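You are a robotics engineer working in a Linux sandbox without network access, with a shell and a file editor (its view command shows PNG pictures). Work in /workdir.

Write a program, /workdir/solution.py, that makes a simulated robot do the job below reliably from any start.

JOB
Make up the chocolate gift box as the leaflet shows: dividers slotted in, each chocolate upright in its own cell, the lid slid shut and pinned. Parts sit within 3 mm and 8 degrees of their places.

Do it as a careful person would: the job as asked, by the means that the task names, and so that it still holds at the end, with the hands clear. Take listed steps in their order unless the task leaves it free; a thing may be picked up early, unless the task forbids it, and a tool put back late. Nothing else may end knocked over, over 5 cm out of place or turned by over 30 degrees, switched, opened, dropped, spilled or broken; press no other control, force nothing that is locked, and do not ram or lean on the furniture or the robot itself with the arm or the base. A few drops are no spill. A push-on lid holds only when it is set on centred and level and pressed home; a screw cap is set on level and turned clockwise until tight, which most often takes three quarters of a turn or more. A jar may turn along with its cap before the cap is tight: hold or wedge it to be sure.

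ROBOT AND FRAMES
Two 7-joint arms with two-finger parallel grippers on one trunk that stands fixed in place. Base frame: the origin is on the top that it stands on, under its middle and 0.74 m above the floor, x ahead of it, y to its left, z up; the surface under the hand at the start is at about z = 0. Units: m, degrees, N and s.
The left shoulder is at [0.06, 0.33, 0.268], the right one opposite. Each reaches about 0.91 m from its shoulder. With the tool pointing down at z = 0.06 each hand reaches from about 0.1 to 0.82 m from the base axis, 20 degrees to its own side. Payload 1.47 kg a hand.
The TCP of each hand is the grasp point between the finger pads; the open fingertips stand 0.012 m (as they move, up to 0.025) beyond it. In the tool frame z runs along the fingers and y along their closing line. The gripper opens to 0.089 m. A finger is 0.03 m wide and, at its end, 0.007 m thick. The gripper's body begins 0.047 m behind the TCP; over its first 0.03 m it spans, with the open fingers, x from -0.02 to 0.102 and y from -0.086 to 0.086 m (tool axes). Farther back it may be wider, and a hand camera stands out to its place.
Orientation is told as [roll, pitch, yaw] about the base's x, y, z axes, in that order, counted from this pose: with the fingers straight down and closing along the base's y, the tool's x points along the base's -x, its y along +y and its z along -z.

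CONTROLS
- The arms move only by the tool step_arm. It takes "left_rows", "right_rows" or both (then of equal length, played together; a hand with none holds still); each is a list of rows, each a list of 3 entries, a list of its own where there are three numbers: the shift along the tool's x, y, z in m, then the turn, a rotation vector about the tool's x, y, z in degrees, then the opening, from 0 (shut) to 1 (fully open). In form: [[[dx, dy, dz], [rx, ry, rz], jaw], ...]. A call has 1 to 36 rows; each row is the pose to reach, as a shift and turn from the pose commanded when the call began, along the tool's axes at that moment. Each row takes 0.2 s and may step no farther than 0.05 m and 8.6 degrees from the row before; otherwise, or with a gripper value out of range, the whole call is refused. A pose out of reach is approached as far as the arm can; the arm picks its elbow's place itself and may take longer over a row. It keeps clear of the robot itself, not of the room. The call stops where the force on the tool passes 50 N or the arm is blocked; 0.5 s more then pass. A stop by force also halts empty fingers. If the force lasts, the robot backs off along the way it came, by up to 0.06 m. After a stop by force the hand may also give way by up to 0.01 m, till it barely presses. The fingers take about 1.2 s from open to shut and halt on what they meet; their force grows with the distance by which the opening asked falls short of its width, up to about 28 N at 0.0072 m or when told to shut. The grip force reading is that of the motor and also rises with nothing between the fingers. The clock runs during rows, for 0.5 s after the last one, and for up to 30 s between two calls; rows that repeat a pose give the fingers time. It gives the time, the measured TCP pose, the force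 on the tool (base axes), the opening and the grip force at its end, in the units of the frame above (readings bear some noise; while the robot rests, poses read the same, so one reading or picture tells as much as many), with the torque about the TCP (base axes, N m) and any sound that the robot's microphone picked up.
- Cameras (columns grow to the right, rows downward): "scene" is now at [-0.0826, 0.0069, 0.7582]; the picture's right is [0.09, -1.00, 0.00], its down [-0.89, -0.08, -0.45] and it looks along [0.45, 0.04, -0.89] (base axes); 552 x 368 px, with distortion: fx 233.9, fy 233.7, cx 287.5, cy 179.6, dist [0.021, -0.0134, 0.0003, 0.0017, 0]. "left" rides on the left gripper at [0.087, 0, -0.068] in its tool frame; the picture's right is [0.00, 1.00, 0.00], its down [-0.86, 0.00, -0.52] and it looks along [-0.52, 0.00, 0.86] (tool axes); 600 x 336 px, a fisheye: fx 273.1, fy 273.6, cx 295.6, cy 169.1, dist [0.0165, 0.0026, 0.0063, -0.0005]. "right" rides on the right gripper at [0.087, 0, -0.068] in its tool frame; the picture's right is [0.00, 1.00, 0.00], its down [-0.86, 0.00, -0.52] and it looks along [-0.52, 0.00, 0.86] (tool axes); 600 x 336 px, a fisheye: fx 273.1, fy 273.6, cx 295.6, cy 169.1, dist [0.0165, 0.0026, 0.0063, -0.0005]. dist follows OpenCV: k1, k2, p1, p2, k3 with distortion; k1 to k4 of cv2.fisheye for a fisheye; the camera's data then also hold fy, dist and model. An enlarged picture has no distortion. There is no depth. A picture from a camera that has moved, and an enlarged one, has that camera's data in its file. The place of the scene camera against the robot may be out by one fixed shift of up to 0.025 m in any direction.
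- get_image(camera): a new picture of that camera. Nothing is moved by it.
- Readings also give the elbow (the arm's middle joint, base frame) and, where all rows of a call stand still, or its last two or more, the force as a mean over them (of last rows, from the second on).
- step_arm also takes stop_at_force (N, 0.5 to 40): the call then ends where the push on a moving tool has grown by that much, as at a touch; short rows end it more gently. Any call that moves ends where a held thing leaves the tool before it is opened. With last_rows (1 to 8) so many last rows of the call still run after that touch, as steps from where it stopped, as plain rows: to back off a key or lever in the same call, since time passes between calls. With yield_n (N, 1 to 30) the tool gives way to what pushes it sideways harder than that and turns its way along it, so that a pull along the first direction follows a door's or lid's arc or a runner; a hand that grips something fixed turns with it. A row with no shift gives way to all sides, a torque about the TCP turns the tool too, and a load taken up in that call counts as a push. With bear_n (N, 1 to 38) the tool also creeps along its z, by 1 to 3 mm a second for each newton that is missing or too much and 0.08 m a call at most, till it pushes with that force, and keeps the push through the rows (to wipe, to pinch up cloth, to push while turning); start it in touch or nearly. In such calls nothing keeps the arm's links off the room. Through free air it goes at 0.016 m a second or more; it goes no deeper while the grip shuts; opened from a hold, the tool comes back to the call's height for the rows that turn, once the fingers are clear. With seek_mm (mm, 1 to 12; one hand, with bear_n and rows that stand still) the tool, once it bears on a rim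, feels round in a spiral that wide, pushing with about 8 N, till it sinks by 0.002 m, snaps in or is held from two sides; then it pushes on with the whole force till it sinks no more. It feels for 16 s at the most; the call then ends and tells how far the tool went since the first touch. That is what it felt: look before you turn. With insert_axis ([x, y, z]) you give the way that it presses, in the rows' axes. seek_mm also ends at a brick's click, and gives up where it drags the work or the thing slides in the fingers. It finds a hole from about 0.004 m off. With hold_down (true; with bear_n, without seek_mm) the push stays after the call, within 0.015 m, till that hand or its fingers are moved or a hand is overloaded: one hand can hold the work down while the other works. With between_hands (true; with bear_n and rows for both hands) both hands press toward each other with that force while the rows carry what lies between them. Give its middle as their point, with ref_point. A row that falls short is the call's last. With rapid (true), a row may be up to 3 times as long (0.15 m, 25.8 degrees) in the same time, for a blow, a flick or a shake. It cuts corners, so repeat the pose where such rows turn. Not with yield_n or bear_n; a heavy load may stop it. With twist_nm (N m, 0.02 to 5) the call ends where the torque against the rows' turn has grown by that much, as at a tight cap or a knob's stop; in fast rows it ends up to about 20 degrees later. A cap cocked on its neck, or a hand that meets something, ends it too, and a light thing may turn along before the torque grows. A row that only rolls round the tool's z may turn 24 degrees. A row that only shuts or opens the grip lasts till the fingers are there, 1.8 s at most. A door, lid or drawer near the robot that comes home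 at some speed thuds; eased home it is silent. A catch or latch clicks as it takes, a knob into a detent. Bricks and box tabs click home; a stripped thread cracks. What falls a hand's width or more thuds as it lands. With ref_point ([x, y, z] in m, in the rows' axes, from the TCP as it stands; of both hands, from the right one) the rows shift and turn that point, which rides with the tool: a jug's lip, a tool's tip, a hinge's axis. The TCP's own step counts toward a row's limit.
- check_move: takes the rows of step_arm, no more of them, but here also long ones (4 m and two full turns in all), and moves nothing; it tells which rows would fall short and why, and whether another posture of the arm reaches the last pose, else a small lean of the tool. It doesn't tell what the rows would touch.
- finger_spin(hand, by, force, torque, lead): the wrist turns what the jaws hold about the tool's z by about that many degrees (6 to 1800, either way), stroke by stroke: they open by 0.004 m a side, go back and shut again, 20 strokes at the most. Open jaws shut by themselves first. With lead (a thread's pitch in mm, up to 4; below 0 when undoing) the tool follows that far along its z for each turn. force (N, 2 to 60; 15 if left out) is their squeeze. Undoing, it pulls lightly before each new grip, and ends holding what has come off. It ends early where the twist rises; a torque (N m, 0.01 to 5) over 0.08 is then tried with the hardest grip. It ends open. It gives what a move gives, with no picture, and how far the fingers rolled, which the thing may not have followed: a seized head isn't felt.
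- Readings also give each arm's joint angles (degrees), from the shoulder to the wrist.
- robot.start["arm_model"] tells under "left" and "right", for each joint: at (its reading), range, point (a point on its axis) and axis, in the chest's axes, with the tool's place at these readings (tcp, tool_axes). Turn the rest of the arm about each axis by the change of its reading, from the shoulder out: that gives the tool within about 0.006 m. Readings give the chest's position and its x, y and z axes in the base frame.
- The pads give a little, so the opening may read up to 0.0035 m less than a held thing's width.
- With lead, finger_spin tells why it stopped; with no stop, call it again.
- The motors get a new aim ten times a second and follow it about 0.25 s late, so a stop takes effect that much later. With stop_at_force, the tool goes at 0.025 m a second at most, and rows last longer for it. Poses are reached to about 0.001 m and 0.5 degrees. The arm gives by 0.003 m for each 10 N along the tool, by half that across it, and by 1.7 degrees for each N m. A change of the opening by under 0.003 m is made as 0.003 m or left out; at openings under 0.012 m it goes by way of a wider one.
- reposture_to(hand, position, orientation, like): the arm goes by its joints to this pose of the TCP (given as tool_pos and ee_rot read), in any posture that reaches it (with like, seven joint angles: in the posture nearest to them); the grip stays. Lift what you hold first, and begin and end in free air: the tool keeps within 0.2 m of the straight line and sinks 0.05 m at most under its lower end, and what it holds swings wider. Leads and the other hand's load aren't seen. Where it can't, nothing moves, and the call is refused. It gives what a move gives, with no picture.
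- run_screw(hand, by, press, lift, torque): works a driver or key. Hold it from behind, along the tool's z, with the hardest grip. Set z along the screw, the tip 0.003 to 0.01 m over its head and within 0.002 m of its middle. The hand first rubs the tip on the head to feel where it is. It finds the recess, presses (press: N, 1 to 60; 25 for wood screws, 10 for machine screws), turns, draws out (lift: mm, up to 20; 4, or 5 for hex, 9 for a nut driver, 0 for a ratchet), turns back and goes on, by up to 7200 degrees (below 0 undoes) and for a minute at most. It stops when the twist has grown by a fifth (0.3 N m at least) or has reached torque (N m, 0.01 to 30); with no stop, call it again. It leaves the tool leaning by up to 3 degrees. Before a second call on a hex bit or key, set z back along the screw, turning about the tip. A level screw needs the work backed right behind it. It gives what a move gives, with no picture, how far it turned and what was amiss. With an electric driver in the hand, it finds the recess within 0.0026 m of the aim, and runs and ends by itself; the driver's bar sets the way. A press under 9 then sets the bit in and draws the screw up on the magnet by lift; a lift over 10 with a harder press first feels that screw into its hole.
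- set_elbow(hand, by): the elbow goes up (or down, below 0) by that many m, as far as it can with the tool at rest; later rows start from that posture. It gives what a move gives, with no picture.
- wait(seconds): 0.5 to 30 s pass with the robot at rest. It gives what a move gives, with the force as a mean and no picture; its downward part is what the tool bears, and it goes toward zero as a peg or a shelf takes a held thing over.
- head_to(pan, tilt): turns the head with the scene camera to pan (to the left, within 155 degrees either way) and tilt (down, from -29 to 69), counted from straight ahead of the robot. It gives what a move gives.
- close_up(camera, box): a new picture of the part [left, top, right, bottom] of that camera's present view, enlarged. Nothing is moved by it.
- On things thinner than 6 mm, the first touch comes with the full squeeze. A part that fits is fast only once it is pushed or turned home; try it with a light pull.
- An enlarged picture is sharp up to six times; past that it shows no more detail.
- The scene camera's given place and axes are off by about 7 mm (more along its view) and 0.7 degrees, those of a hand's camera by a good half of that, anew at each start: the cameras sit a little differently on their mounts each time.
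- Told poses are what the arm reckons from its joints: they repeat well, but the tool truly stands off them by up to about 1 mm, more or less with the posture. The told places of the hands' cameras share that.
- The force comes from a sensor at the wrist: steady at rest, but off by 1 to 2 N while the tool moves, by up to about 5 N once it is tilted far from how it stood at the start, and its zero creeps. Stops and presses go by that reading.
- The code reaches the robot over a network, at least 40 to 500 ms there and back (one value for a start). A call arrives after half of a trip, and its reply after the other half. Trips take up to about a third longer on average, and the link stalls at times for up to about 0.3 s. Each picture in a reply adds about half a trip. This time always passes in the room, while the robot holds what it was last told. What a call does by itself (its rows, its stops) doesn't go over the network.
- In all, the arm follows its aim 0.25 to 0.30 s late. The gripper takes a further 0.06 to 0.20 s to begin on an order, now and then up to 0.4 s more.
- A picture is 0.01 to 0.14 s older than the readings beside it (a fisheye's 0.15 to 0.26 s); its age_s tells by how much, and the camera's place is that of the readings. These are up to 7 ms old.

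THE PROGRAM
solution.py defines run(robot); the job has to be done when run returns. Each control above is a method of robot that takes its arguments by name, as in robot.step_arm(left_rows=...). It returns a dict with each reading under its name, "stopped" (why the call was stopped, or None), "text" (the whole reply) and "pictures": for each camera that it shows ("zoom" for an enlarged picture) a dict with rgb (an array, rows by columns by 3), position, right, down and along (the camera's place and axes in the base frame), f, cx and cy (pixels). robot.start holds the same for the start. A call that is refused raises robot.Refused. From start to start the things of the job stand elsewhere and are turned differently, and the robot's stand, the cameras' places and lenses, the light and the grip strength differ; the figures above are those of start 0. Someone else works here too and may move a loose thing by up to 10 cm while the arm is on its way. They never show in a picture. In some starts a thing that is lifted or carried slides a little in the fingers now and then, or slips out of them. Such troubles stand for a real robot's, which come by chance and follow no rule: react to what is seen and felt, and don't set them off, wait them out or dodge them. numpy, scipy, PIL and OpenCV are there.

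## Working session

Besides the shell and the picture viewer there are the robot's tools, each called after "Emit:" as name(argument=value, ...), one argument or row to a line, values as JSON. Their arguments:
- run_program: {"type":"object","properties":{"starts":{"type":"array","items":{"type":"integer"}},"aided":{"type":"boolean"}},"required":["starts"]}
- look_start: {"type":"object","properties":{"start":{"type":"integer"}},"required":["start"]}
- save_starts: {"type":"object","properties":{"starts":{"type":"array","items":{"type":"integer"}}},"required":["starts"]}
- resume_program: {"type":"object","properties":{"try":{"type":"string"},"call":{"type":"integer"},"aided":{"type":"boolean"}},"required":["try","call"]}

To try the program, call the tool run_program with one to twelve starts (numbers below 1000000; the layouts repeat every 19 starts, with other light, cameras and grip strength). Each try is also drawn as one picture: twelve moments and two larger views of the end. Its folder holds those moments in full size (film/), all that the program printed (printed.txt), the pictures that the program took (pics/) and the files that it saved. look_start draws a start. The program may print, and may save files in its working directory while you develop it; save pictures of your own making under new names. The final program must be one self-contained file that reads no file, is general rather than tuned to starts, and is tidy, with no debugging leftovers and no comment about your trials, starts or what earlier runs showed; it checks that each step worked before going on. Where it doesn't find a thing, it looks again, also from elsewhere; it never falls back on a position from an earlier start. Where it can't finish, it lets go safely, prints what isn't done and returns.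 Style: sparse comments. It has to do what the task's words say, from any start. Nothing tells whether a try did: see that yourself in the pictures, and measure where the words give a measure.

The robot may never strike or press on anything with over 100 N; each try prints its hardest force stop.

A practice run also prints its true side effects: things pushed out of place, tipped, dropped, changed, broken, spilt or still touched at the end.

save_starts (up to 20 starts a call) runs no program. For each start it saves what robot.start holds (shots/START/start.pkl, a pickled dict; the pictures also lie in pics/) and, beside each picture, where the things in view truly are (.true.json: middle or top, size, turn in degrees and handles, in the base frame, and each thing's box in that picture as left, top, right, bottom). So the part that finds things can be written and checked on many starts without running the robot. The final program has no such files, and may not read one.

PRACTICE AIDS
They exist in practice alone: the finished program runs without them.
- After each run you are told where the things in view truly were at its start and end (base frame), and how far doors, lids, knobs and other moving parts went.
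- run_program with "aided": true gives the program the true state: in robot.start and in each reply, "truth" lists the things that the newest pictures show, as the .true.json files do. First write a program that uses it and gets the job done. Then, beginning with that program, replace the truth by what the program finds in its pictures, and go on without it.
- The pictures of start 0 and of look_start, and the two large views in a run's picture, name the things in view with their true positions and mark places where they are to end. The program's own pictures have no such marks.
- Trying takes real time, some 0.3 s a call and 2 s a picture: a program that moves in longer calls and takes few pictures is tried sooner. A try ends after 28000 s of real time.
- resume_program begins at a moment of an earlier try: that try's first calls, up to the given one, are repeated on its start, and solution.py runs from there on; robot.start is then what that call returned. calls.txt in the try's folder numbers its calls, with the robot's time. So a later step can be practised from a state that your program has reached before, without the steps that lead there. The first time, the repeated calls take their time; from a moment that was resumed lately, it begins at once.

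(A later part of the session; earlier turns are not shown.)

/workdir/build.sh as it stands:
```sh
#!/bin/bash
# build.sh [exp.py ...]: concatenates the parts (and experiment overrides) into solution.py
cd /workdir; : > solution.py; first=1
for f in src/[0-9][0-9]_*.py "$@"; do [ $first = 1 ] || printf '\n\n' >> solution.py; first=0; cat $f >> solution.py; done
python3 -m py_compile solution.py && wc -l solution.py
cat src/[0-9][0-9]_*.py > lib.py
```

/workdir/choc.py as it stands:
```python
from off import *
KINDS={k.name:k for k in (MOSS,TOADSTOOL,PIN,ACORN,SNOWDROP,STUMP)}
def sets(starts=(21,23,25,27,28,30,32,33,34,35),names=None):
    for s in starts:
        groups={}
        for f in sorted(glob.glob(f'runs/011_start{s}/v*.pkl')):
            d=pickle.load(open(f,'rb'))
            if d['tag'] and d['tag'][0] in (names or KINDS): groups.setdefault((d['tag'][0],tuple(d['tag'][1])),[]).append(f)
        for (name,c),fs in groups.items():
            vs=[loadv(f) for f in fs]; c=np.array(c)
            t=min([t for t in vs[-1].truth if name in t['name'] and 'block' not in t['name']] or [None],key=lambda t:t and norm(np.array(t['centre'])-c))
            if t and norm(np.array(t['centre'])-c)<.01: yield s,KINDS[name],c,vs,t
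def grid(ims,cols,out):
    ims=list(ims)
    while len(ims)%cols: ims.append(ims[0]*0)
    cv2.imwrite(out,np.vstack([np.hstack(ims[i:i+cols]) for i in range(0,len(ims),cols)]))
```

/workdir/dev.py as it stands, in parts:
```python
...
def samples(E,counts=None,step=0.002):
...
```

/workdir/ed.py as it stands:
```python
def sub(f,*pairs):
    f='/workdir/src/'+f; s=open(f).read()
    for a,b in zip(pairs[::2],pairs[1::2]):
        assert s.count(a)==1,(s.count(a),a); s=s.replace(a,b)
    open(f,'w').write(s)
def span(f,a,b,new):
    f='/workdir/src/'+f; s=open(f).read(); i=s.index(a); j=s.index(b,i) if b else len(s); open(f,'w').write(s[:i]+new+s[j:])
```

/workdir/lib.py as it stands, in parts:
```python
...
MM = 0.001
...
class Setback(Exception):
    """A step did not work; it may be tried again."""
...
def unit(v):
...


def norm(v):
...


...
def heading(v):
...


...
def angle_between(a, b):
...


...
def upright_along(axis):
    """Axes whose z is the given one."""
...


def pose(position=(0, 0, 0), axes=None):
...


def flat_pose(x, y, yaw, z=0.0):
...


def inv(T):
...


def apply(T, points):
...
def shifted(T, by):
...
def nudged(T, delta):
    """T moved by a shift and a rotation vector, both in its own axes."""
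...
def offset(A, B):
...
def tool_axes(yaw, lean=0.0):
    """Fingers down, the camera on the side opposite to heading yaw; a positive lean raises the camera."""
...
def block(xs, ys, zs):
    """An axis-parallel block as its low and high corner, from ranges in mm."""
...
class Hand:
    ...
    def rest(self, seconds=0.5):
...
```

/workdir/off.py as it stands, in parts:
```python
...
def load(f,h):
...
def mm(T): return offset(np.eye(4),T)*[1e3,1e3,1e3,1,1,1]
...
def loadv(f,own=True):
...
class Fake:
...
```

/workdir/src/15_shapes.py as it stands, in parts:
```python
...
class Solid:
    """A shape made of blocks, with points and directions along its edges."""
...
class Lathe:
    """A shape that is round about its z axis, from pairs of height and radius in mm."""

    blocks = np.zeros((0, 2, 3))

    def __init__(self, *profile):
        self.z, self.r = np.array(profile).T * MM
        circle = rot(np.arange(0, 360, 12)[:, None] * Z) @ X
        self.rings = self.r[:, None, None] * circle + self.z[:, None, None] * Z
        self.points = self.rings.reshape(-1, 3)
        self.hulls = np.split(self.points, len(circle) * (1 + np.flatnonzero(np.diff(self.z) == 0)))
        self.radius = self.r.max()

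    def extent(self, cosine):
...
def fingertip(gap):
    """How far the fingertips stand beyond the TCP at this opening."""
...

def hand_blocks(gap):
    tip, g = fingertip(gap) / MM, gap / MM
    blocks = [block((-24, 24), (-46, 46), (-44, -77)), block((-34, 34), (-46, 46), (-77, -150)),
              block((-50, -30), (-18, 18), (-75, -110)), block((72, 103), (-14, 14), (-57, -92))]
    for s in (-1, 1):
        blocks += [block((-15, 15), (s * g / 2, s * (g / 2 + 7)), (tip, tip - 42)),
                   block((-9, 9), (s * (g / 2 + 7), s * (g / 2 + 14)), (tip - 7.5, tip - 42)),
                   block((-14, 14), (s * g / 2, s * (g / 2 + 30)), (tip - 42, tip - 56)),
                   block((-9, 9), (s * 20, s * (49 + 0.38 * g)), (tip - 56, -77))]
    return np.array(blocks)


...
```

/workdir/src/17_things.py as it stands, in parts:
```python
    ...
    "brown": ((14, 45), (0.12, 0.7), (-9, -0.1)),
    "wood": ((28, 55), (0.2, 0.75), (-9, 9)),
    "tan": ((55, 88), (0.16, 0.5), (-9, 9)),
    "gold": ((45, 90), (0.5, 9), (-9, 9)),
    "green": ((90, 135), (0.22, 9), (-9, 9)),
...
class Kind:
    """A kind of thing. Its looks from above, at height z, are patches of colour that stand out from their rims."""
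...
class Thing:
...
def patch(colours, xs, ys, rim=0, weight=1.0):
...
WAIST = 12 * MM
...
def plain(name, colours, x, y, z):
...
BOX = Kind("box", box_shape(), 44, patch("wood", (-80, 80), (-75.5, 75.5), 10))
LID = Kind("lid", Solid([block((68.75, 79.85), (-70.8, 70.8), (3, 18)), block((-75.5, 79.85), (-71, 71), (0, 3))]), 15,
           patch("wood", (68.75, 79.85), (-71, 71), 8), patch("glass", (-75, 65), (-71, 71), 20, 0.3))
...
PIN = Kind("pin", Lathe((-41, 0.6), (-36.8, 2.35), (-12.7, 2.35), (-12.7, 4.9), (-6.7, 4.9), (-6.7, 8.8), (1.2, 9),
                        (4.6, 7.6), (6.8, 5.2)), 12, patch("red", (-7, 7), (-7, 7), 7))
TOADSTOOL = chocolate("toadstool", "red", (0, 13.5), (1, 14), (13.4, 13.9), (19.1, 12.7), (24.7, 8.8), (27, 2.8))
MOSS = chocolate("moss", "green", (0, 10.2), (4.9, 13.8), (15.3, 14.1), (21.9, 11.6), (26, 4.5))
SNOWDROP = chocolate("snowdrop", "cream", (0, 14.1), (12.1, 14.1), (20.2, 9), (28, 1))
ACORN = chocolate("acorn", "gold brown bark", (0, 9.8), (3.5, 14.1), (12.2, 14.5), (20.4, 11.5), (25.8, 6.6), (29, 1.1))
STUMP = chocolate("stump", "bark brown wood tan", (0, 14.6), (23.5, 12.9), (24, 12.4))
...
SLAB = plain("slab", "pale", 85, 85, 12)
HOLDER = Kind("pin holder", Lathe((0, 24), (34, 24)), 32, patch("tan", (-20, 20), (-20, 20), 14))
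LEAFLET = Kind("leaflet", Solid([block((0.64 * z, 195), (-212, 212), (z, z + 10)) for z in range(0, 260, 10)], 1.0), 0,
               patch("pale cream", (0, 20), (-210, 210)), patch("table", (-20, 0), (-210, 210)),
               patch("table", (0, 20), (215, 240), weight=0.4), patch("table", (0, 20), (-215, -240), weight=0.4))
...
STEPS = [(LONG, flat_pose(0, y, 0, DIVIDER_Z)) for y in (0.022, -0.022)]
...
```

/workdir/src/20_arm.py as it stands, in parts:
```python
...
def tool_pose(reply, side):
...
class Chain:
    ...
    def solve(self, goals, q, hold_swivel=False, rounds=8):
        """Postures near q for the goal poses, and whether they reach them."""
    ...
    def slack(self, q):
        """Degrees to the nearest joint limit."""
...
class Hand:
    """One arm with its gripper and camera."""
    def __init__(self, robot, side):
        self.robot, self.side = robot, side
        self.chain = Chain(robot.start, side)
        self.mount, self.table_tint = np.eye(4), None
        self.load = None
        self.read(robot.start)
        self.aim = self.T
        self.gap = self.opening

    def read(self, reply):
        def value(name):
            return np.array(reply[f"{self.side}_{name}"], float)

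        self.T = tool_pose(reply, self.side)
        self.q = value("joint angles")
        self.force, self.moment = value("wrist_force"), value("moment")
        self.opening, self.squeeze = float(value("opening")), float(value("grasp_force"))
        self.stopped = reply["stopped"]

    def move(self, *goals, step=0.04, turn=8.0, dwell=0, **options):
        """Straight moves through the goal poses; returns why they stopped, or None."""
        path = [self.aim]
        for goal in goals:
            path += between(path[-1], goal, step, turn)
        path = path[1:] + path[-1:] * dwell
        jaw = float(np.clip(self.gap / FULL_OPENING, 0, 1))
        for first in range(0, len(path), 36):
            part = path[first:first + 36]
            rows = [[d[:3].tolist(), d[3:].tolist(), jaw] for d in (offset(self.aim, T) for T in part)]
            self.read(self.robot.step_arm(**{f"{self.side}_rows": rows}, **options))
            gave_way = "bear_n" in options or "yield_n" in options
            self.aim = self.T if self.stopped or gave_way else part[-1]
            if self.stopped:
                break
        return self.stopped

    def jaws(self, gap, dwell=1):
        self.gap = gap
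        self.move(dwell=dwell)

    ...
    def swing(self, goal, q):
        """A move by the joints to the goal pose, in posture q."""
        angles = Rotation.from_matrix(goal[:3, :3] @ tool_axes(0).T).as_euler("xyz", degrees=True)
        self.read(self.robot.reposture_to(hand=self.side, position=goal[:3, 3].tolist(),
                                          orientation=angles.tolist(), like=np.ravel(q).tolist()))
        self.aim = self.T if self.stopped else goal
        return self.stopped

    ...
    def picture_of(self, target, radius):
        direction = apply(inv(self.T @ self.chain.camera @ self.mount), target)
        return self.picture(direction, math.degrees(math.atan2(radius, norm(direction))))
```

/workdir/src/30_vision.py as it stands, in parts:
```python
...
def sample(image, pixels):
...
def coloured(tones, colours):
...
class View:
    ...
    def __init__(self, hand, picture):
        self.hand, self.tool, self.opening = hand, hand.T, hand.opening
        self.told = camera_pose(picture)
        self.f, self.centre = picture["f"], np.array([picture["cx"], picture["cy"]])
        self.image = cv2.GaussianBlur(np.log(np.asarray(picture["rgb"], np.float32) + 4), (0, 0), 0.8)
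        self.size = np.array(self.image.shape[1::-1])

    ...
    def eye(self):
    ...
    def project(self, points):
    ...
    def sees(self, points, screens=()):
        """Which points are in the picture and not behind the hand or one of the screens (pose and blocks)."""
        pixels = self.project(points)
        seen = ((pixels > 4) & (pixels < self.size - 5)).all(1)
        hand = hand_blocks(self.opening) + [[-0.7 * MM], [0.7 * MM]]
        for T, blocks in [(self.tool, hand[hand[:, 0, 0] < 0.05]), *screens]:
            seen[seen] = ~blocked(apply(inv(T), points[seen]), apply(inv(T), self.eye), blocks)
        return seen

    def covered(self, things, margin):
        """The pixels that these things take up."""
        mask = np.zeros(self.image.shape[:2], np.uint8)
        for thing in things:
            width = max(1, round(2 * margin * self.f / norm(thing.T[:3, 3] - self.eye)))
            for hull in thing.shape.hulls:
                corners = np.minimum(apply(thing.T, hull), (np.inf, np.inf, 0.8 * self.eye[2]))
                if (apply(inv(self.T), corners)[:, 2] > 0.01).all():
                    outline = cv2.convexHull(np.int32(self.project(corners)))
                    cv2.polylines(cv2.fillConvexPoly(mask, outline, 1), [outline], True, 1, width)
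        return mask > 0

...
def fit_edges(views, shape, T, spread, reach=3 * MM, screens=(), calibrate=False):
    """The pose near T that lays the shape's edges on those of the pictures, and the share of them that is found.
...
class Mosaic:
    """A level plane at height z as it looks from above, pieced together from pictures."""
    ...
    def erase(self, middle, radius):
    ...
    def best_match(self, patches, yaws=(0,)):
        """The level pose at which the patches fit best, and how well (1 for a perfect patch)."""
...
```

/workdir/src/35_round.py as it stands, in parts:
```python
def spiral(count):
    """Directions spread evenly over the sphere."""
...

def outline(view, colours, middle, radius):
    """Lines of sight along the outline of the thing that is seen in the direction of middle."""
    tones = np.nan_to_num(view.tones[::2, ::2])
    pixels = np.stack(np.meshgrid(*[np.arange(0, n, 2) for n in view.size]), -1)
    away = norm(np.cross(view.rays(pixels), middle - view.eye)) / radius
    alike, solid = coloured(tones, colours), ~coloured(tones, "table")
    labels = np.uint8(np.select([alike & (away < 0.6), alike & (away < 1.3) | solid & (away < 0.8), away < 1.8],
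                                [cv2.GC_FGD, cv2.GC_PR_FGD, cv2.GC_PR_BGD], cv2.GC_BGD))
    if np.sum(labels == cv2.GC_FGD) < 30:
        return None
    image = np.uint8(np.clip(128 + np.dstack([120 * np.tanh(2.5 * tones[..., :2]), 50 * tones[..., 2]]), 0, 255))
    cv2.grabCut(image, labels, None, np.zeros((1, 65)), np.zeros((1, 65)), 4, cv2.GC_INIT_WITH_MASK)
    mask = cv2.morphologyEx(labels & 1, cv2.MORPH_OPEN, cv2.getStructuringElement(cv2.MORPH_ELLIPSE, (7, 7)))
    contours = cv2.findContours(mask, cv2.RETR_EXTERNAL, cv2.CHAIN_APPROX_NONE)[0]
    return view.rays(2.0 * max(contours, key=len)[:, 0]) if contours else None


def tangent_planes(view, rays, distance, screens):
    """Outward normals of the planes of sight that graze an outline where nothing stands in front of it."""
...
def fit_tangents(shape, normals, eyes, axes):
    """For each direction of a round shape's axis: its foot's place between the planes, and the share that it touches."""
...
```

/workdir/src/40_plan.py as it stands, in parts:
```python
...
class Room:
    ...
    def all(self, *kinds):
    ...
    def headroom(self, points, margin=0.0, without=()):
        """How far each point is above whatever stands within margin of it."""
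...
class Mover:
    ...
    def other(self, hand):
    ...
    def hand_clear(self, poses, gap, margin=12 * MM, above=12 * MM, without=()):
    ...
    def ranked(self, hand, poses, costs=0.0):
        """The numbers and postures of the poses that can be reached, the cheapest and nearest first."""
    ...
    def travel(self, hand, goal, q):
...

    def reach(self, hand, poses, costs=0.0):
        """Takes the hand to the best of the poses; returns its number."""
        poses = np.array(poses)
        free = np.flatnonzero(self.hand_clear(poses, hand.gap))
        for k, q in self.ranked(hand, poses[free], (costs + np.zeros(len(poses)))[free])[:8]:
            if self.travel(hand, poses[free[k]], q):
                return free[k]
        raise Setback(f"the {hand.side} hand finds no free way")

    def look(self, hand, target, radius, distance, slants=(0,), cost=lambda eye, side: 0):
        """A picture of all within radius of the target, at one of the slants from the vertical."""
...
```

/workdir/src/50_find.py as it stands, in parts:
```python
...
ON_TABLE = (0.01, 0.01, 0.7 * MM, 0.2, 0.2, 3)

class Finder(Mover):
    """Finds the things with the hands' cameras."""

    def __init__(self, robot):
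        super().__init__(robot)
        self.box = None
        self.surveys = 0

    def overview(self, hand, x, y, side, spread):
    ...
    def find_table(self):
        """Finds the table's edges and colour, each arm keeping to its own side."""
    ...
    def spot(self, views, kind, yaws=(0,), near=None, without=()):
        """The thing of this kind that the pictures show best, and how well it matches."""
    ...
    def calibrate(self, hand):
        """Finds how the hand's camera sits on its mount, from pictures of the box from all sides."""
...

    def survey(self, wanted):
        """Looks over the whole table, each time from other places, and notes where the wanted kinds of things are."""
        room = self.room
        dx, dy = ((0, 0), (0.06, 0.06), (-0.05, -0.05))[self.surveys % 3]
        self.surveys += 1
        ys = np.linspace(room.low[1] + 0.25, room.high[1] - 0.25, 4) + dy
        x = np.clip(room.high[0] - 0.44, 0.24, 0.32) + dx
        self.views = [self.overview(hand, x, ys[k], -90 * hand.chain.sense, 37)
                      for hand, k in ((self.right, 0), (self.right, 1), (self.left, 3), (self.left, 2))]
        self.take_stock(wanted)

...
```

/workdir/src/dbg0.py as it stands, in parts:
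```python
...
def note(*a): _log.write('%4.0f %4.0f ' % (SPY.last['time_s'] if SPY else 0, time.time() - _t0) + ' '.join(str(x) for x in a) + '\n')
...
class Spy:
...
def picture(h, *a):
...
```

```bash
cd /workdir
python3 - <<'E'
from ed import *
sub('15_shapes.py','''    blocks = np.zeros((0, 2, 3))

''','','''        self.radius = self.r.max()
''','''        self.blocks = np.array([(hull.min(0), hull.max(0)) for hull in self.hulls]) * (0.85, 0.85, 1)
        self.radius = self.r.max()
''','''def hand_blocks(gap):''','''class FingerOutline:
    """The straight parts of the fingers' outline, as the hand's camera sees it."""

    def __init__(self, gap):
        ends = np.array([((-15, 0.45, -26), (-15, 0.45, -4)), ((-11, 0.45, -0.8), (11, 0.45, -0.8)),
                         ((15, 3, -1.2), (15, 6.5, -1.2)), ((15, 7.85, -2), (15, 7.85, -8))]) * MM + (0, gap / 2, fingertip(gap))
        self.ends = np.concatenate([ends, ends * (1, -1, 1)])

    def edges(self, eye):
        a, b = self.ends.swapaxes(0, 1)
        return np.linspace(a, b, 12).reshape(-1, 3), np.tile(unit(b - a), (12, 1))


def hand_blocks(gap):''')
sub('30_vision.py','''        self.hand, self.tool, self.opening = hand, hand.T, hand.opening
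''','''        self.hand, self.tool, self.opening = hand, hand.T, hand.opening
        fingers = hand_blocks(hand.opening) + [[-MM], [MM]]
        self.screens = [(hand.T, fingers[fingers[:, 0, 0] < 0.05])]
''','''        hand = hand_blocks(self.opening) + [[-0.7 * MM], [0.7 * MM]]
        for T, blocks in [(self.tool, hand[hand[:, 0, 0] < 0.05]), *screens]:''','''        for T, blocks in [*self.screens, *screens]:''',
'''    def covered(self''','''    def shows(self, colours, points):
        return coloured(sample(self.tones, self.project(points)[None])[0], colours)

    def covered(self''')
sub('20_arm.py','''        self.mount, self.table_tint = np.eye(4), None
''','''        # How the camera and the grip point truly stand against their told places.
        self.mount, self.pads = np.eye(4), np.eye(4)
        self.table_tint = None
''','self.T = tool_pose(reply, self.side)\n','self.T = tool_pose(reply, self.side) @ self.pads\n',
'''            rows = [[d[:3].tolist(), d[3:].tolist(), jaw] for d in (offset(self.aim, T) for T in part)]
''','''            steps = (offset(self.aim @ inv(self.pads), T @ inv(self.pads)) for T in part)
            rows = [[d[:3].tolist(), d[3:].tolist(), jaw] for d in steps]
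''','position=goal[:3, 3].tolist()','position=(goal @ inv(self.pads))[:3, 3].tolist()',
'''    def jaws(self''','''    def settle(self, goal, within=0.15 * MM):
        """Moves to the goal, and aims past it until the friction in the joints is made up for."""
        for _ in range(5):
            miss = offset(self.T, goal)
            if max(norm(miss[:3]), 0.07 * math.radians(norm(miss[3:]))) < within or self.move(nudged(self.aim, miss)):
                break
        note("  settle", _, mm(inv(goal) @ self.T))

    def jaws(self''','inv(self.T @ self.chain.camera @ self.mount)','inv(self.T @ self.chain.camera @ self.mount)')
s=open('src/35_round.py').read()
s+='''

def pin_guesses(views, middles):
    """For each direction of the pin's axis: its head's place, and how much the pictures show a shaft there."""
    across = [np.eye(3) - np.outer(*[unit(middle - view.eye)] * 2) for view, middle in zip(views, middles)]
    head = np.linalg.solve(sum(across), sum(a @ view.eye for a, view in zip(across, views)))
    shaft = head - DIRECTIONS[:, None] * np.linspace(0.015, 0.036, 8)[:, None]
    scores = 0
    for view in views:
        slope = cv2.morphologyEx(view.image, cv2.MORPH_GRADIENT, np.ones((9, 9))).max(2)
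        side = 2.35 * MM * unit(np.cross(DIRECTIONS, head - view.eye))[:, None]
        edged = sum(np.minimum(sample(slope, view.project(shaft + sign * side)), 0.25) for sign in (-1, 1))
        scores += ((0.3 + edged) * coloured(sample(view.tones, view.project(shaft)), "tan wood cream")).mean(1)
    return np.tile(head, (len(DIRECTIONS), 1)), scores / len(views) / 2


def outline_near(view, kind, near, radius=0.035):
    T, score = Mosaic([view], near[2], near - radius, near + radius, MM).best_match(kind.patches)
    rays = outline(view, kind.colours, T[:3, 3] + near[2] * Z, kind.shape.radius) if score > 0.2 else None
    if rays is None:
        raise Setback(f"the {kind.name} is not where it was")
    return rays


def fit_round(views, outlines, kind, near, screens):
    """The pose of a chocolate or the pin, the share of its edges that is found, and its lead over other poses."""
    if kind is PIN:
        places, scores = pin_guesses(views, [view.eye + rays.mean(0) for view, rays in zip(views, outlines)])
    else:
        normals = [tangent_planes(view, rays, norm(near - view.eye), screens) for view, rays in zip(views, outlines)]
        eyes = np.repeat([view.eye for view in views], [len(n) for n in normals], 0)
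        places, scores = fit_tangents(kind.shape, np.concatenate(normals), eyes, DIRECTIONS)
    picks = [0]
    for _ in range(5):
        picks.append(np.where((DIRECTIONS @ DIRECTIONS[picks].T).max(1) < (0.997 if kind is PIN else 0.95), scores, 0).argmax())
    fits = []
    for k in picks:
        T, share = fit_edges(views, kind.shape, pose(places[k], upright_along(DIRECTIONS[k])), ROUND, 2 * MM, screens)
        fits.append((share + scores[(DIRECTIONS @ T[:3, 2]) > 0.995].max(), share, T))
    best, share, T = max(fits, key=lambda fit: fit[0])
    return T, share, best - max([score for score, _, other in fits if angle_between(other[:3, 2], T[:3, 2]) > 20], default=0)
'''
s=s.replace('''def outline(view''','''DIRECTIONS = spiral(2500)
ROUND = (3 * MM, 3 * MM, 3 * MM, 8, 8, 0.01)


def outline(view''')
open('src/35_round.py','w').write(s)
sub('40_plan.py','''    def reach(self, hand, poses, costs=0.0):
        """Takes the hand to the best of the poses; returns its number."""
        poses = np.array(poses)
        free = np.flatnonzero(self.hand_clear(poses, hand.gap))
        for k, q in self.ranked(hand, poses[free], (costs + np.zeros(len(poses)))[free])[:8]:
            if self.travel(hand, poses[free[k]], q):
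                return free[k]
''','''    def reach(self, hand, poses, costs=0.0, above=0.0):
        """Takes the hand to the best of the poses, or that far above it; returns its number."""
        poses = np.array(poses)
        free = np.flatnonzero(self.hand_clear(shifted(poses, above * Z), hand.gap))
        for k, q in self.ranked(hand, poses[free], (costs + np.zeros(len(poses)))[free])[:8]:
            goal = shifted(poses[free[k]], above * Z)
            q, reached = hand.chain.solve(goal, q)
            if reached[0] and hand.chain.slack(q[0]) > 4 and self.travel(hand, goal, q[0]):
                return free[k]
''')
span('50_find.py','    def survey(',None,'''    def find_pads(self, hand):
        """Finds the grip point from the fingers' outline."""
        hand.jaws(0.045, dwell=3)
        view = hand.picture_of(hand.T[:3, 3] + 0.015 * hand.T[:3, 2], 0.045)
        view.screens = []
        T, share = fit_edges([view], FingerOutline(hand.opening), hand.T, (MM / 4, MM, MM / 4, 0.01, 0.01, 0.01), 2 * MM)
        change = pose(offset(hand.T, T)[:3])
        note("pads", hand.side, mm(change), round(share, 2), hand.opening)
        if share > 0.5:
            hand.pads, hand.T, hand.aim = hand.pads @ change, hand.T @ change, hand.aim @ change

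    def survey(self):
        """Looks over the whole table, each time from other places."""
        room = self.room
        dx, dy = ((0, 0), (0.06, 0.06), (-0.05, -0.05))[self.surveys % 3]
        self.surveys += 1
        ys = np.linspace(room.low[1] + 0.25, room.high[1] - 0.25, 4) + dy
        x = np.clip(room.high[0] - 0.44, 0.24, 0.32) + dx
        self.views = [self.overview(hand, x, ys[k], -90 * hand.chain.sense, 37)
                      for hand, k in ((self.right, 0), (self.right, 1), (self.left, 3), (self.left, 2))]
        self.take_stock()

    def take_stock(self):
        """Notes what the survey's pictures show."""
        room, views, things = self.room, self.views, []
        searches = {BOX: range(0, 180, 5), LEAFLET: range(-60, 61, 3), RACK: range(0, 180, 5), LID: range(0, 360, 4),
                    SLAB: range(0, 90, 5), HOLDER: (0,)}
        for kind, yaws in searches.items():
            thing, score = self.spot(views, kind, yaws, without=[t for t in things if t.kind is not LID])
            note(kind.name, round(score, 2), mm(thing.T)[[0, 1, 5]])
            if score > 0.45 * sum(patch[3] for patch in kind.patches):
                things.append(thing)
            elif kind is BOX:
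                raise Setback("the box is nowhere to be seen")
        flat = [t for t in things if t.kind in (LID, SLAB)]
        solid = [t for t in things + room.fixtures if t not in flat] + [Thing(BAR, t.T) for t in flat if t.kind is LID]
        for colours, without in (("green red gold", solid), ("gold brown bark wood tan cream", solid), ("pale cream", solid + flat)):
            mosaic = Mosaic(views, 16 * MM, room.low + 0.01, room.high - 0.02, 2 * MM, without)
            for _ in range(12):
                for thing in things:
                    mosaic.erase(thing.T[:3, 3], (thing.kind in SMALL) * 20 * MM)
                T, score = mosaic.best_match([patch(colours, (-11, 11), (-11, 11), 14)])
                if score < 0.25:
                    break
                middle = T[:3, 3] + 16 * MM * Z
                things.append(Thing(kind_at(views, middle), pose(middle)))
                note(things[-1].kind.name, round(score, 2), mm(T)[[0, 1]])
        room.things, self.box = things, things[0]

    def screens(self, thing):
        return [(other.T, other.shape.blocks) for other in self.room.things + self.room.fixtures if other is not thing]

    def inspect(self, hand, thing, slants=(55, 45, 30, 15)):
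        """Finds the pose of a chocolate or the pin from close pictures, taken from different sides."""
        middle, views, outlines = thing.T[:3, 3], [], []
        steps = np.arange(0.02, 0.15, 0.008)[:, None]

        def cost(eye, side):
            sight = unit(eye - middle)
            hidden = self.room.headroom(middle - 0.01 * Z + steps * sight, 12 * MM, [thing]).min() < 0
            behind = np.maximum(middle + 0.029 * Z - steps[:5] * sight, (-9, -9, 0.013))
            cluttered = self.room.headroom(behind, 12 * MM, [thing]).min() < 0
            return 6 * hidden + 2 * cluttered + sum(max(0, 55 - angle_between(sight, view.eye - middle)) / 3 for view in views)

        while len(views) < 4:
            views.append(self.look(hand, middle, 0.05, 0.21, slants, cost))
            outlines.append(outline_near(views[-1], thing.kind, middle))
            if len(views) > 1:
                T, share, lead = fit_round(views, outlines, thing.kind, middle, self.screens(thing))
                note("inspect", thing.kind.name, mm(T)[:3], "tilt %.0f share %.2f lead %.2f" % (angle_between(T[:3, 2], Z), share, lead))
                if share > 0.55 and lead > 0.4 - 0.09 * len(views):
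                    thing.T = T
                    return
        raise Setback(f"the pictures of the {thing.kind.name} disagree")
''')
sub('50_find.py','''class Finder(''','''def kind_at(views, middle):
    """Which chocolate, if not the pin, the pictures show at a place."""
    ball = middle + 14 * MM * DIRECTIONS[::10]
    near = [view for view in views if view.sees(ball).mean() > 0.8] or views

    def share(colours):
        return max(view.shows(colours, ball).mean() for view in near)

    note("   ", [round(share(c), 2) for c in ("green", "red", "gold", "bark brown wood", "cream pale")])
    signs = {MOSS: share("green"), TOADSTOOL: 2 * share("red"), ACORN: 6 * share("gold"),
             STUMP: share("bark brown wood"), SNOWDROP: 0.15}
    kind = max(signs, key=signs.get)
    return PIN if kind is TOADSTOOL and share("red") < 0.45 else kind


class Finder(''')
sub('17_things.py','''RACK = ''','''SMALL = PIN, TOADSTOOL, MOSS, SNOWDROP, ACORN, STUMP
RACK = ''','''LID = Kind("lid", Solid([block((68.75, 79.85), (-70.8, 70.8), (3, 18)), block''','''BAR = Kind("lid's bar", Solid([block((68.75, 79.85), (-70.8, 70.8), (3, 18))]), 15)
LID = Kind("lid", Solid([*BAR.shape.blocks, block''')
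E
./build.sh
cat > tmp/s1.py <<'E'
import sys; sys.path.insert(0,'/workdir')
from choc import *
LOG=[]; lib.note=lambda *a: LOG.append(a)
for s in map(int,sys.argv[1:]):
    job=Finder(Fake(s%19)); fs=sorted(glob.glob(f'runs/011_start{s}/v*.pkl'))
    job.views=[loadv(f,own=False) for f in fs[4:8]]; TR={}
    for f in fs[4:8]+fs[20::4]: v=loadv(f,own=False)
    for v in job.views: TR.update({(t['name'],tuple(t['centre'])):t for t in v.truth})
    l=open(f'runs/011_start{s}/log.txt').readline().replace('[',' ').replace(']',' ').split()[3:]; job.room.low,job.room.high=np.array(l,float).reshape(2,2)
    LOG.clear(); job.take_stock(); small=job.room.all(*SMALL); L=LOG[-2*len(small):]; print(s,len(small),'min score',min(l[1] for l in L[1::2]))
    for i,t in enumerate(small):
        tr=min(TR.values(),key=lambda u:norm(u['centre'][:2]-t.T[:2,3])); d=norm(tr['centre'][:2]-t.T[:2,3])
        if t.kind.name not in tr['name'] or d>(.03 if t.kind is PIN else .008) or t.kind in(PIN,) or tr['tilt']>50 and t.kind is not SNOWDROP: print('  ',t.kind.name,'|',tr['name'],tr['tilt'],round(d*1e3),L[2*i+1][1],np.array(L[2*i][1]),mm(t.T)[:2])
E
python3 tmp/s1.py 21 23 25 27 28 > tmp/a.txt & python3 tmp/s1.py 30 32 33 34 35; wait; cat tmp/a.txt
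```

```text
1157 solution.py
30 20 min score 0.28
   toadstool | toadstool chocolate 95 5 0.88 [0.   0.78 0.   0.15 0.  ] [316. -28.]
   pin | toadstool lock pin 78 16 0.46 [0.   0.19 0.   0.07 0.09] [312. 368.]
   snowdrop | long divider 0 60 0.35 [0.   0.   0.   0.02 0.28] [ 160. -604.]
   snowdrop | long divider 0 63 0.34 [0.   0.   0.   0.   0.26] [ 114. -490.]
   snowdrop | long divider 0 61 0.3 [0.   0.   0.   0.01 0.31] [ 200. -588.]
   snowdrop | long divider 0 63 0.3 [0.   0.   0.   0.02 0.35] [ 154. -474.]
   snowdrop | snowdrop chocolate 0 214 0.78 [0. 0. 0. 0. 1.] [-26. 328.]
   snowdrop | short divider 0 60 0.4 [0.   0.   0.   0.03 0.32] [ 194. -460.]
   snowdrop | short divider 0 59 0.36 [0.   0.   0.   0.01 0.33] [ 238. -570.]
   snowdrop | short divider 0 59 0.36 [0.   0.   0.   0.   0.33] [ 278. -554.]
   snowdrop | short divider 0 60 0.35 [0.   0.   0.   0.02 0.27] [ 234. -444.]
   snowdrop | toadstool lock pin 78 16 0.28 [0.   0.   0.   0.01 0.22] [322. 342.]
32 21 min score 0.25
   pin | toadstool lock pin 78 14 0.47 [0.   0.22 0.   0.04 0.1 ] [276. 184.]
   snowdrop | short divider 0 60 0.4 [0.   0.   0.   0.   0.16] [ 406. -682.]
   snowdrop | short divider 0 58 0.38 [0.   0.   0.   0.02 0.25] [ 428. -566.]
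   snowdrop | long divider 0 60 0.33 [0.   0.   0.   0.   0.24] [ 324. -666.]
   snowdrop | short divider 0 61 0.33 [0.   0.   0.   0.01 0.17] [ 364. -674.]
   snowdrop | short divider 0 58 0.31 [0.   0.   0.   0.01 0.28] [ 386. -558.]
   snowdrop | long divider 0 61 0.31 [0.   0.   0.   0.04 0.23] [ 344. -546.]
   snowdrop | long divider 0 61 0.25 [0.   0.   0.   0.   0.28] [ 280. -658.]
   snowdrop | long divider 0 47 0.33 [0.   0.   0.   0.   0.27] [ 256. -624.]
   snowdrop | long divider 0 62 0.31 [0.   0.   0.   0.02 0.21] [ 304. -538.]
   snowdrop | toadstool chocolate 0 301 0.27 [0.   0.   0.   0.   0.42] [-34. 316.]
   snowdrop | toadstool lock pin 78 14 0.26 [0.  0.  0.  0.  0.2] [254. 200.]
33 20 min score 0.25
   moss | moss chocolate 148 1 0.92 [0.93 0.   0.   0.   0.  ] [308. 426.]
   pin | toadstool chocolate 0 9 0.73 [0.  0.4 0.  0.  0. ] [462.  46.]
   pin | toadstool lock pin 78 15 0.46 [0.   0.27 0.   0.04 0.09] [188. 376.]
   snowdrop | short divider 0 60 0.4 [0.   0.   0.   0.   0.23] [ 426. -420.]
   snowdrop | short divider 0 59 0.36 [0.   0.   0.   0.   0.26] [ 384. -404.]
   snowdrop | short divider 0 55 0.36 [0.   0.   0.   0.01 0.3 ] [ 460. -310.]
   snowdrop | long divider 0 62 0.32 [0.   0.   0.   0.01 0.28] [ 342. -392.]
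   snowdrop | long divider 0 60 0.3 [0.   0.   0.   0.02 0.28] [ 380. -276.]
   snowdrop | short divider 0 54 0.3 [0.   0.   0.   0.04 0.3 ] [ 420. -296.]
   snowdrop | long divider 0 62 0.25 [0.   0.   0.   0.   0.31] [ 302. -378.]
   snowdrop | long divider 0 62 0.4 [0.  0.  0.  0.  0.3] [ 342. -260.]
   snowdrop | toadstool lock pin 78 15 0.32 [0.   0.   0.   0.   0.21] [178. 404.]
   snowdrop | long divider 0 341 0.29 [0.   0.   0.   0.   0.74] [ -16. -322.]
34 18 min score 0.26
   moss | moss chocolate 180 2 0.9 [0.92 0.   0.   0.   0.  ] [202. 282.]
   pin | toadstool lock pin 78 17 0.54 [0.   0.24 0.   0.04 0.07] [550. 300.]
   snowdrop | long divider 0 62 0.54 [0.   0.   0.   0.02 0.54] [ 268. -356.]
   snowdrop | toadstool lock pin 78 18 0.39 [0.   0.   0.   0.   0.21] [542. 330.]
   snowdrop | short divider 0 62 0.38 [0.   0.   0.   0.   0.28] [ 334. -482.]
   snowdrop | long divider 0 64 0.37 [0.   0.   0.   0.   0.27] [ 292. -482.]
   snowdrop | long divider 0 61 0.36 [0.  0.  0.  0.  0.3] [ 298. -358.]
   snowdrop | short divider 0 62 0.32 [0.   0.   0.   0.   0.26] [ 376. -484.]
   snowdrop | short divider 0 59 0.3 [0.   0.   0.   0.   0.17] [ 340. -362.]
   snowdrop | short divider 0 59 0.26 [0.   0.   0.   0.   0.22] [ 382. -364.]
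35 19 min score 0.26
   toadstool | toadstool chocolate 126 4 0.86 [0.   0.95 0.   0.   0.  ] [232. 304.]
   pin | toadstool lock pin 78 15 0.49 [0.   0.24 0.   0.04 0.09] [254. 334.]
   stump | stump chocolate 0 9 0.76 [0.   0.   0.   0.51 0.01] [492. 256.]
   snowdrop | long divider 0 66 0.31 [0.   0.   0.   0.03 0.3 ] [ 224. -384.]
   snowdrop | long divider 0 65 0.27 [0.   0.   0.   0.02 0.48] [ 266. -376.]
   snowdrop | long divider 0 60 0.27 [0.   0.   0.   0.03 0.22] [ 252. -506.]
   snowdrop | long divider 0 59 0.26 [0.   0.   0.   0.02 0.34] [ 286. -498.]
   snowdrop | short divider 0 58 0.38 [0.   0.   0.   0.   0.29] [ 328. -490.]
   snowdrop | short divider 0 60 0.37 [0.   0.   0.   0.02 0.39] [ 320. -372.]
   snowdrop | short divider 0 58 0.36 [0.   0.   0.   0.   0.28] [ 370. -482.]
   snowdrop | short divider 0 62 0.34 [0.   0.   0.   0.01 0.19] [ 352. -364.]
   snowdrop | toadstool lock pin 78 14 0.27 [0.   0.   0.   0.   0.21] [234. 354.]
21 20 min score 0.27
   pin | toadstool lock pin 78 13 0.52 [0.   0.16 0.   0.05 0.07] [478. 216.]
   stump | stump chocolate 94 1 0.87 [0.   0.   0.   0.9  0.01] [382. 234.]
   snowdrop | short divider 0 59 0.45 [0.   0.   0.   0.01 0.18] [ 426. -566.]
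   snowdrop | short divider 0 60 0.36 [0.   0.   0.   0.   0.18] [ 382. -562.]
   snowdrop | short divider 0 56 0.36 [0.   0.   0.   0.01 0.23] [ 438. -452.]
   snowdrop | long divider 0 60 0.36 [0.   0.   0.   0.   0.28] [ 352. -438.]
   snowdrop | short divider 0 57 0.36 [0.   0.   0.   0.01 0.3 ] [ 394. -446.]
   snowdrop | long divider 0 61 0.33 [0.   0.   0.   0.   0.24] [ 340. -558.]
   snowdrop | long divider 0 61 0.28 [0.   0.   0.   0.   0.28] [ 298. -554.]
   snowdrop | long divider 0 62 0.27 [0.   0.   0.   0.03 0.24] [ 310. -432.]
   snowdrop | moss chocolate 0 235 0.82 [0. 0. 0. 0. 1.] [-32. 324.]
   snowdrop | toadstool lock pin 78 20 0.37 [0.  0.  0.  0.  0.2] [452. 196.]
23 20 min score 0.26
   toadstool | toadstool chocolate 95 6 0.86 [0.   0.92 0.   0.01 0.  ] [88. 96.]
   pin | toadstool lock pin 78 14 0.45 [0.   0.18 0.   0.06 0.08] [  8. 200.]
   stump | acorn chocolate 108 5 0.88 [0.   0.   0.02 0.7  0.05] [82. 46.]
   stump | long divider 0 64 0.32 [0.   0.   0.   0.21 0.23] [ 136. -452.]
   snowdrop | long divider 0 59 0.29 [0.   0.   0.   0.02 0.26] [ 140. -578.]
   snowdrop | long divider 0 61 0.29 [0.   0.   0.   0.01 0.21] [ 102. -572.]
   snowdrop | toadstool lock pin 78 145 0.83 [0. 0. 0. 0. 1.] [-26. 328.]
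   snowdrop | toadstool lock pin 78 15 0.32 [0.   0.   0.   0.   0.25] [ 28. 180.]
   snowdrop | short divider 0 59 0.32 [0.   0.   0.   0.03 0.27] [ 208. -474.]
   snowdrop | short divider 0 59 0.29 [0.   0.   0.   0.01 0.24] [ 178. -588.]
   snowdrop | short divider 0 60 0.29 [0.   0.   0.   0.   0.21] [ 220. -598.]
   snowdrop | long divider 0 63 0.27 [0.   0.   0.   0.13 0.24] [ 168. -460.]
   snowdrop | short divider 0 58 0.26 [0.   0.   0.   0.03 0.29] [ 248. -484.]
25 18 min score 0.27
   pin | toadstool lock pin 78 10 0.41 [0.   0.2  0.   0.09 0.12] [312. 390.]
   snowdrop | long divider 0 62 0.41 [0.   0.   0.   0.04 0.25] [ 158. -386.]
   snowdrop | long divider 0 60 0.38 [0.   0.   0.   0.06 0.24] [ 214. -494.]
   snowdrop | long divider 0 62 0.32 [0.   0.   0.   0.02 0.25] [ 194. -366.]
   snowdrop | long divider 0 61 0.27 [0.   0.   0.   0.02 0.22] [ 250. -476.]
   snowdrop | short divider 0 57 0.45 [0.   0.   0.   0.01 0.4 ] [ 238. -348.]
   snowdrop | short divider 0 62 0.4 [0.   0.   0.   0.   0.44] [ 298. -450.]
   snowdrop | short divider 0 61 0.37 [0.   0.   0.   0.   0.25] [ 268. -328.]
   snowdrop | short divider 0 61 0.3 [0.   0.   0.   0.   0.25] [ 324. -436.]
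27 17 min score 0.27
   snowdrop | long divider 0 61 0.39 [0.   0.   0.   0.09 0.33] [ 166. -360.]
   snowdrop | long divider 0 61 0.3 [0.   0.   0.   0.07 0.24] [ 194. -478.]
   snowdrop | long divider 0 61 0.29 [0.   0.   0.   0.03 0.36] [ 206. -350.]
   snowdrop | long divider 0 61 0.27 [0.   0.   0.   0.05 0.25] [ 234. -468.]
   snowdrop | short divider 0 61 0.47 [0.   0.   0.   0.01 0.32] [ 248. -340.]
   snowdrop | short divider 0 60 0.44 [0.   0.   0.   0.   0.48] [ 316. -446.]
   snowdrop | short divider 0 62 0.45 [0.  0.  0.  0.  0.3] [ 284. -458.]
   snowdrop | short divider 0 60 0.4 [0.   0.   0.   0.02 0.3 ] [ 290. -330.]
28 19 min score 0.25
   pin | toadstool lock pin 78 15 0.53 [0.   0.21 0.   0.07 0.07] [160. 246.]
   snowdrop | short divider 0 58 0.4 [0.   0.   0.   0.01 0.2 ] [ 424. -508.]
   snowdrop | short divider 0 55 0.39 [0.   0.   0.   0.05 0.26] [ 474. -406.]
   snowdrop | long divider 0 61 0.32 [0.   0.   0.   0.04 0.28] [ 398. -364.]
   snowdrop | short divider 0 55 0.32 [0.   0.   0.   0.04 0.29] [ 436. -388.]
   snowdrop | short divider 0 61 0.31 [0.   0.   0.   0.01 0.19] [ 384. -492.]
   snowdrop | long divider 0 61 0.3 [0.   0.   0.   0.01 0.24] [ 346. -474.]
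   snowdrop | long divider 0 60 0.26 [0.   0.   0.   0.03 0.25] [ 360. -346.]
   snowdrop | long divider 0 61 0.25 [0.   0.   0.   0.   0.36] [ 310. -456.]
   snowdrop | toadstool lock pin 78 15 0.35 [0.   0.   0.   0.   0.22] [162. 216.]
```

```bash
cd /workdir && python3 - <<'E'
from ed import *
span('50_find.py','        flat = [t for t','        room.things, self.box','''        things += [Thing(RACK_FULL, t.T) for t in things if t.kind is RACK]
        gaudy = [t for t in things if t.kind in (BOX, LEAFLET)] + room.fixtures
        wooden = [t for t in things if t.kind in (RACK_FULL, HOLDER)] + [Thing(BAR, t.T) for t in things if t.kind is LID]
        shiny = [t for t in things if t.kind in (LID, SLAB)]
        for colours, least, without in (("green red gold", 0.2, gaudy), ("gold brown bark wood tan cream", 0.42, gaudy + wooden),
                                        ("pale cream", 0.5, gaudy + wooden + shiny)):
            mosaic = Mosaic(views, 16 * MM, room.low + (0.05 * ("pale" in colours), 0.01), room.high - 0.02, 2 * MM, without)
            for _ in range(12):
                for thing in things:
                    mosaic.erase(thing.T[:3, 3], (thing.kind in SMALL) * 20 * MM)
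                T, score = mosaic.best_match([patch(colours, (-11, 11), (-11, 11), 14)])
                if score < least:
                    break
                middle = T[:3, 3] + 16 * MM * Z
                things.append(Thing(kind_at(views, middle), pose(middle)))
                note(things[-1].kind.name, round(score, 2), mm(T)[[0, 1]])
''')
sub('50_find.py','ACORN: 6 * share','ACORN: 25 * share','< 0.45 else kind','< 0.35 else kind')
sub('17_things.py','SLAB = ','RACK_FULL = plain("rack with dividers", "tan", 76, 81, 29)\nSLAB = ')
E
./build.sh; sed -i "s/ or t.kind in(PIN,) or tr\['tilt'\]>50 and t.kind is not SNOWDROP//" tmp/s1.py
python3 tmp/s1.py 21 23 25 27 28 > tmp/a.txt & python3 tmp/s1.py 30 32 33 34 35; wait; cat tmp/a.txt
```

```text
1161 solution.py
30 10 min score 0.46
32 10 min score 0.47
   acorn | stump chocolate 0 3 0.88 [0.   0.   0.06 0.66 0.05] [ 418. -100.]
   acorn | stump chocolate 0 2 0.81 [0.   0.   0.07 0.72 0.04] [416.   0.]
33 10 min score 0.46
   toadstool | toadstool chocolate 0 9 0.73 [0.  0.4 0.  0.  0. ] [462.  46.]
34 10 min score 0.54
35 10 min score 0.49
   stump | stump chocolate 0 9 0.76 [0.   0.   0.   0.51 0.01] [492. 256.]
21 10 min score 0.52
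23 10 min score 0.45
   stump | acorn chocolate 108 5 0.88 [0.   0.   0.02 0.7  0.05] [82. 46.]
25 10 min score 0.41
27 10 min score 0.52
28 10 min score 0.53
```

```bash
cd /workdir && python3 - <<'E'
from ed import *
sub('50_find.py','ACORN: 25 * share','ACORN: 50 * share','''    note("   ", [round(share(c), 2) for c in ("green", "red", "gold", "bark brown wood", "cream pale")])
''','')
sub('17_things.py','"gold": ((45, 90)','"gold": ((63, 90)','"wood": ((28, 55), (0.2, 0.75)','"wood": ((28, 57), (0.2, 0.75)')
E
cat > src/60_handle.py <<'E'
# ---------------------------------------------------------------- handling things

HOVER = 0.05
NEARLY = (2 * MM, 2 * MM, 1.5 * MM, 0.5, 0.5, 1)


def moved_with(T, old, new):
    return new @ inv(old) @ T


class Handler(Finder):
    """Takes things up and puts them down."""

    def refit(self, view, thing, spread=NEARLY, screens=()):
        T, share = fit_edges([view], thing.shape, thing.T, spread, screens=screens)
        note("refit", thing.kind.name, mm(inv(thing.T) @ T), round(share, 2))
        if share < 0.45:
            raise Setback(f"the {thing.kind.name} is not where it was")
        thing.T = T

    def lower(self, hand, goal, last=0.015, force=2.5):
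        """Goes down to the goal, feeling its way over the last part; returns how much is left."""
        if hand.aim[2, 3] > goal[2, 3] + last + MM:
            hand.move(shifted(goal, last * Z), step=0.015)
        hand.move(goal, step=0.003, stop_at_force=force)
        return hand.T[2, 3] - goal[2, 3] if hand.stopped else 0.0

    def grasp(self, hand, thing, grip, width, squeeze):
        if self.lower(hand, grip, 0.025) > 1.5 * MM:
            raise Setback(f"the fingers met something beside the {thing.kind.name}")
        hand.jaws(max(0.0, width - squeeze), dwell=4)
        note("grasp", thing.kind.name, hand.opening, hand.squeeze, hand.force)
        if not width - 4 * MM < hand.opening < width + 4 * MM:
            raise Setback(f"the fingers missed the {thing.kind.name}")
        hand.load = Thing(thing.kind, inv(grip) @ thing.T)
        if thing in self.room.things:
            self.room.things.remove(thing)
        self.lift(hand)

    def lift(self, hand, by=HOVER):
        if hand.move(shifted(hand.aim, 0.01 * Z), shifted(hand.aim, by * Z), step=0.015):
            raise Setback(f"the {hand.side} hand was stopped as it rose")

    def let_go(self, hand, by):
        hand.jaws(hand.opening + by, dwell=3)
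        hand.load = None
        self.lift(hand)
E
cat > src/70_job.py <<'E'
# ---------------------------------------------------------------- the job

IN_HAND = (3 * MM, 0.7 * MM, 3 * MM, 0.3, 3, 0.3)


def both_ways(T):
    return [T, T @ flat_pose(0, 0, 180)]


class Job(Handler):
    def prepare(self):
        self.find_table()
        self.survey()
        for hand in (self.left, self.right):
            self.calibrate(hand)
            self.find_pads(hand)
        T = self.box.T
        self.take_stock()
        self.box.T = T

    # Dividers

    def divider_in_rack(self, hand, kind):
        rack = self.room.all(RACK)[0]
        view = self.look(hand, rack.middle, 0.13, 0.28, (0, 10, 20))
        rack.T = self.spot([view], RACK, range(0, 180, 5), rack.middle)[0].T
        self.refit(view, rack, ON_TABLE)
        run = np.arange(-0.1, 0.1, 0.5 * MM)
        for y in (-0.063, 0.063, -0.021, 0.021):
            there = run[view.shows("tan cream wood", apply(rack.T, run[:, None] * X + (0, y, 0.0286)))]
            note("slot", y, len(there) / 2)
            if abs(len(there) * 0.5 * MM - 2 * kind.shape.points[:, 0].max()) < 4.4 * MM:
                return Thing(kind, rack.T @ pose((there.mean(), y, 0.0188)))
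        raise Setback(f"no {kind.name} is in the rack")

    def take_divider(self, hand, kind):
        divider = self.divider_in_rack(hand, kind)
        hand.jaws(0.02)
        grips = both_ways(pose((0, 0, fingertip(0.003)), tool_axes(0)))
        k = self.reach(hand, divider.T @ grips, above=HOVER)
        hand.rest()
        self.refit(hand.picture(np.array([0, -0.2, 1]), 25), divider, IN_HAND, [(t.T, t.shape.blocks) for t in self.room.all(RACK)])
        divider.T = flat_pose(*divider.T[:2, 3], heading(divider.T[:3, 0]), divider.T[2, 3])
        self.grasp(hand, divider, divider.T @ grips[k], 3 * MM, 3 * MM)

    def sight_load(self, hand, place):
        """Measures the box and the held divider in one picture; returns the tool pose that puts it in its place."""
        view = hand.picture(np.array([0, -0.07, 1]), 33)
        held = Thing(hand.load.kind, hand.T @ hand.load.T)
        self.refit(view, held, IN_HAND)
        hand.load.T = inv(hand.T) @ held.T
        self.refit(view, self.box, screens=[(held.T, held.shape.blocks)] + [(self.box.T @ T, k.shape.blocks) for k, T in self.done])
        note("  load", mm(hand.load.T @ pose(axes=tool_axes(0) if hand.load.T[0, 0] < 0 else tool_axes(180))), "rel", mm(inv(self.box.T @ place) @ held.T))
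        return self.box.T @ place @ inv(hand.load.T)

    def slot_divider(self, kind, place):
        hand = self.right
        self.take_divider(hand, kind)
        places = both_ways(place)
        place = places[self.reach(hand, self.box.T @ places @ inv(hand.load.T), above=0.065)]
        hand.rest()
        goal = self.sight_load(hand, place)
        for _ in range(5):
            hand.settle(nudged(goal, (0, 0, -0.044, 0, 0, 0)))
            goal = self.sight_load(hand, place)
            hand.settle(nudged(goal, (0, 0, -0.044, 0, 0, 0)))
            self.sight_load(hand, place)
            hand.move(nudged(hand.aim, (0, 0, 0.046, 0, 0, 0)), step=0.003, stop_at_force=3)
            miss = offset(hand.T, goal)
            note("down", mm(inv(hand.T) @ goal), hand.force, hand.moment)
            goal = self.sight_load(hand, place)
            if miss[2] < 1.5 * MM:
                break
        self.let_go(hand, 8 * MM)
E
cat > src/e6.py <<'E'
def run(robot):
    job = Job(Spy(robot)); job.done = []
    job.prepare()
    for kind, place in STEPS[:4]:
        try: job.slot_divider(kind, place); job.done.append((kind, place))
        except Setback as e:
            note('SETBACK', e); job.right.picture(Z, 50); break
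    note('end')
E
./build.sh src/dbg0.py src/e6.py
```

```text
1328 solution.py
```

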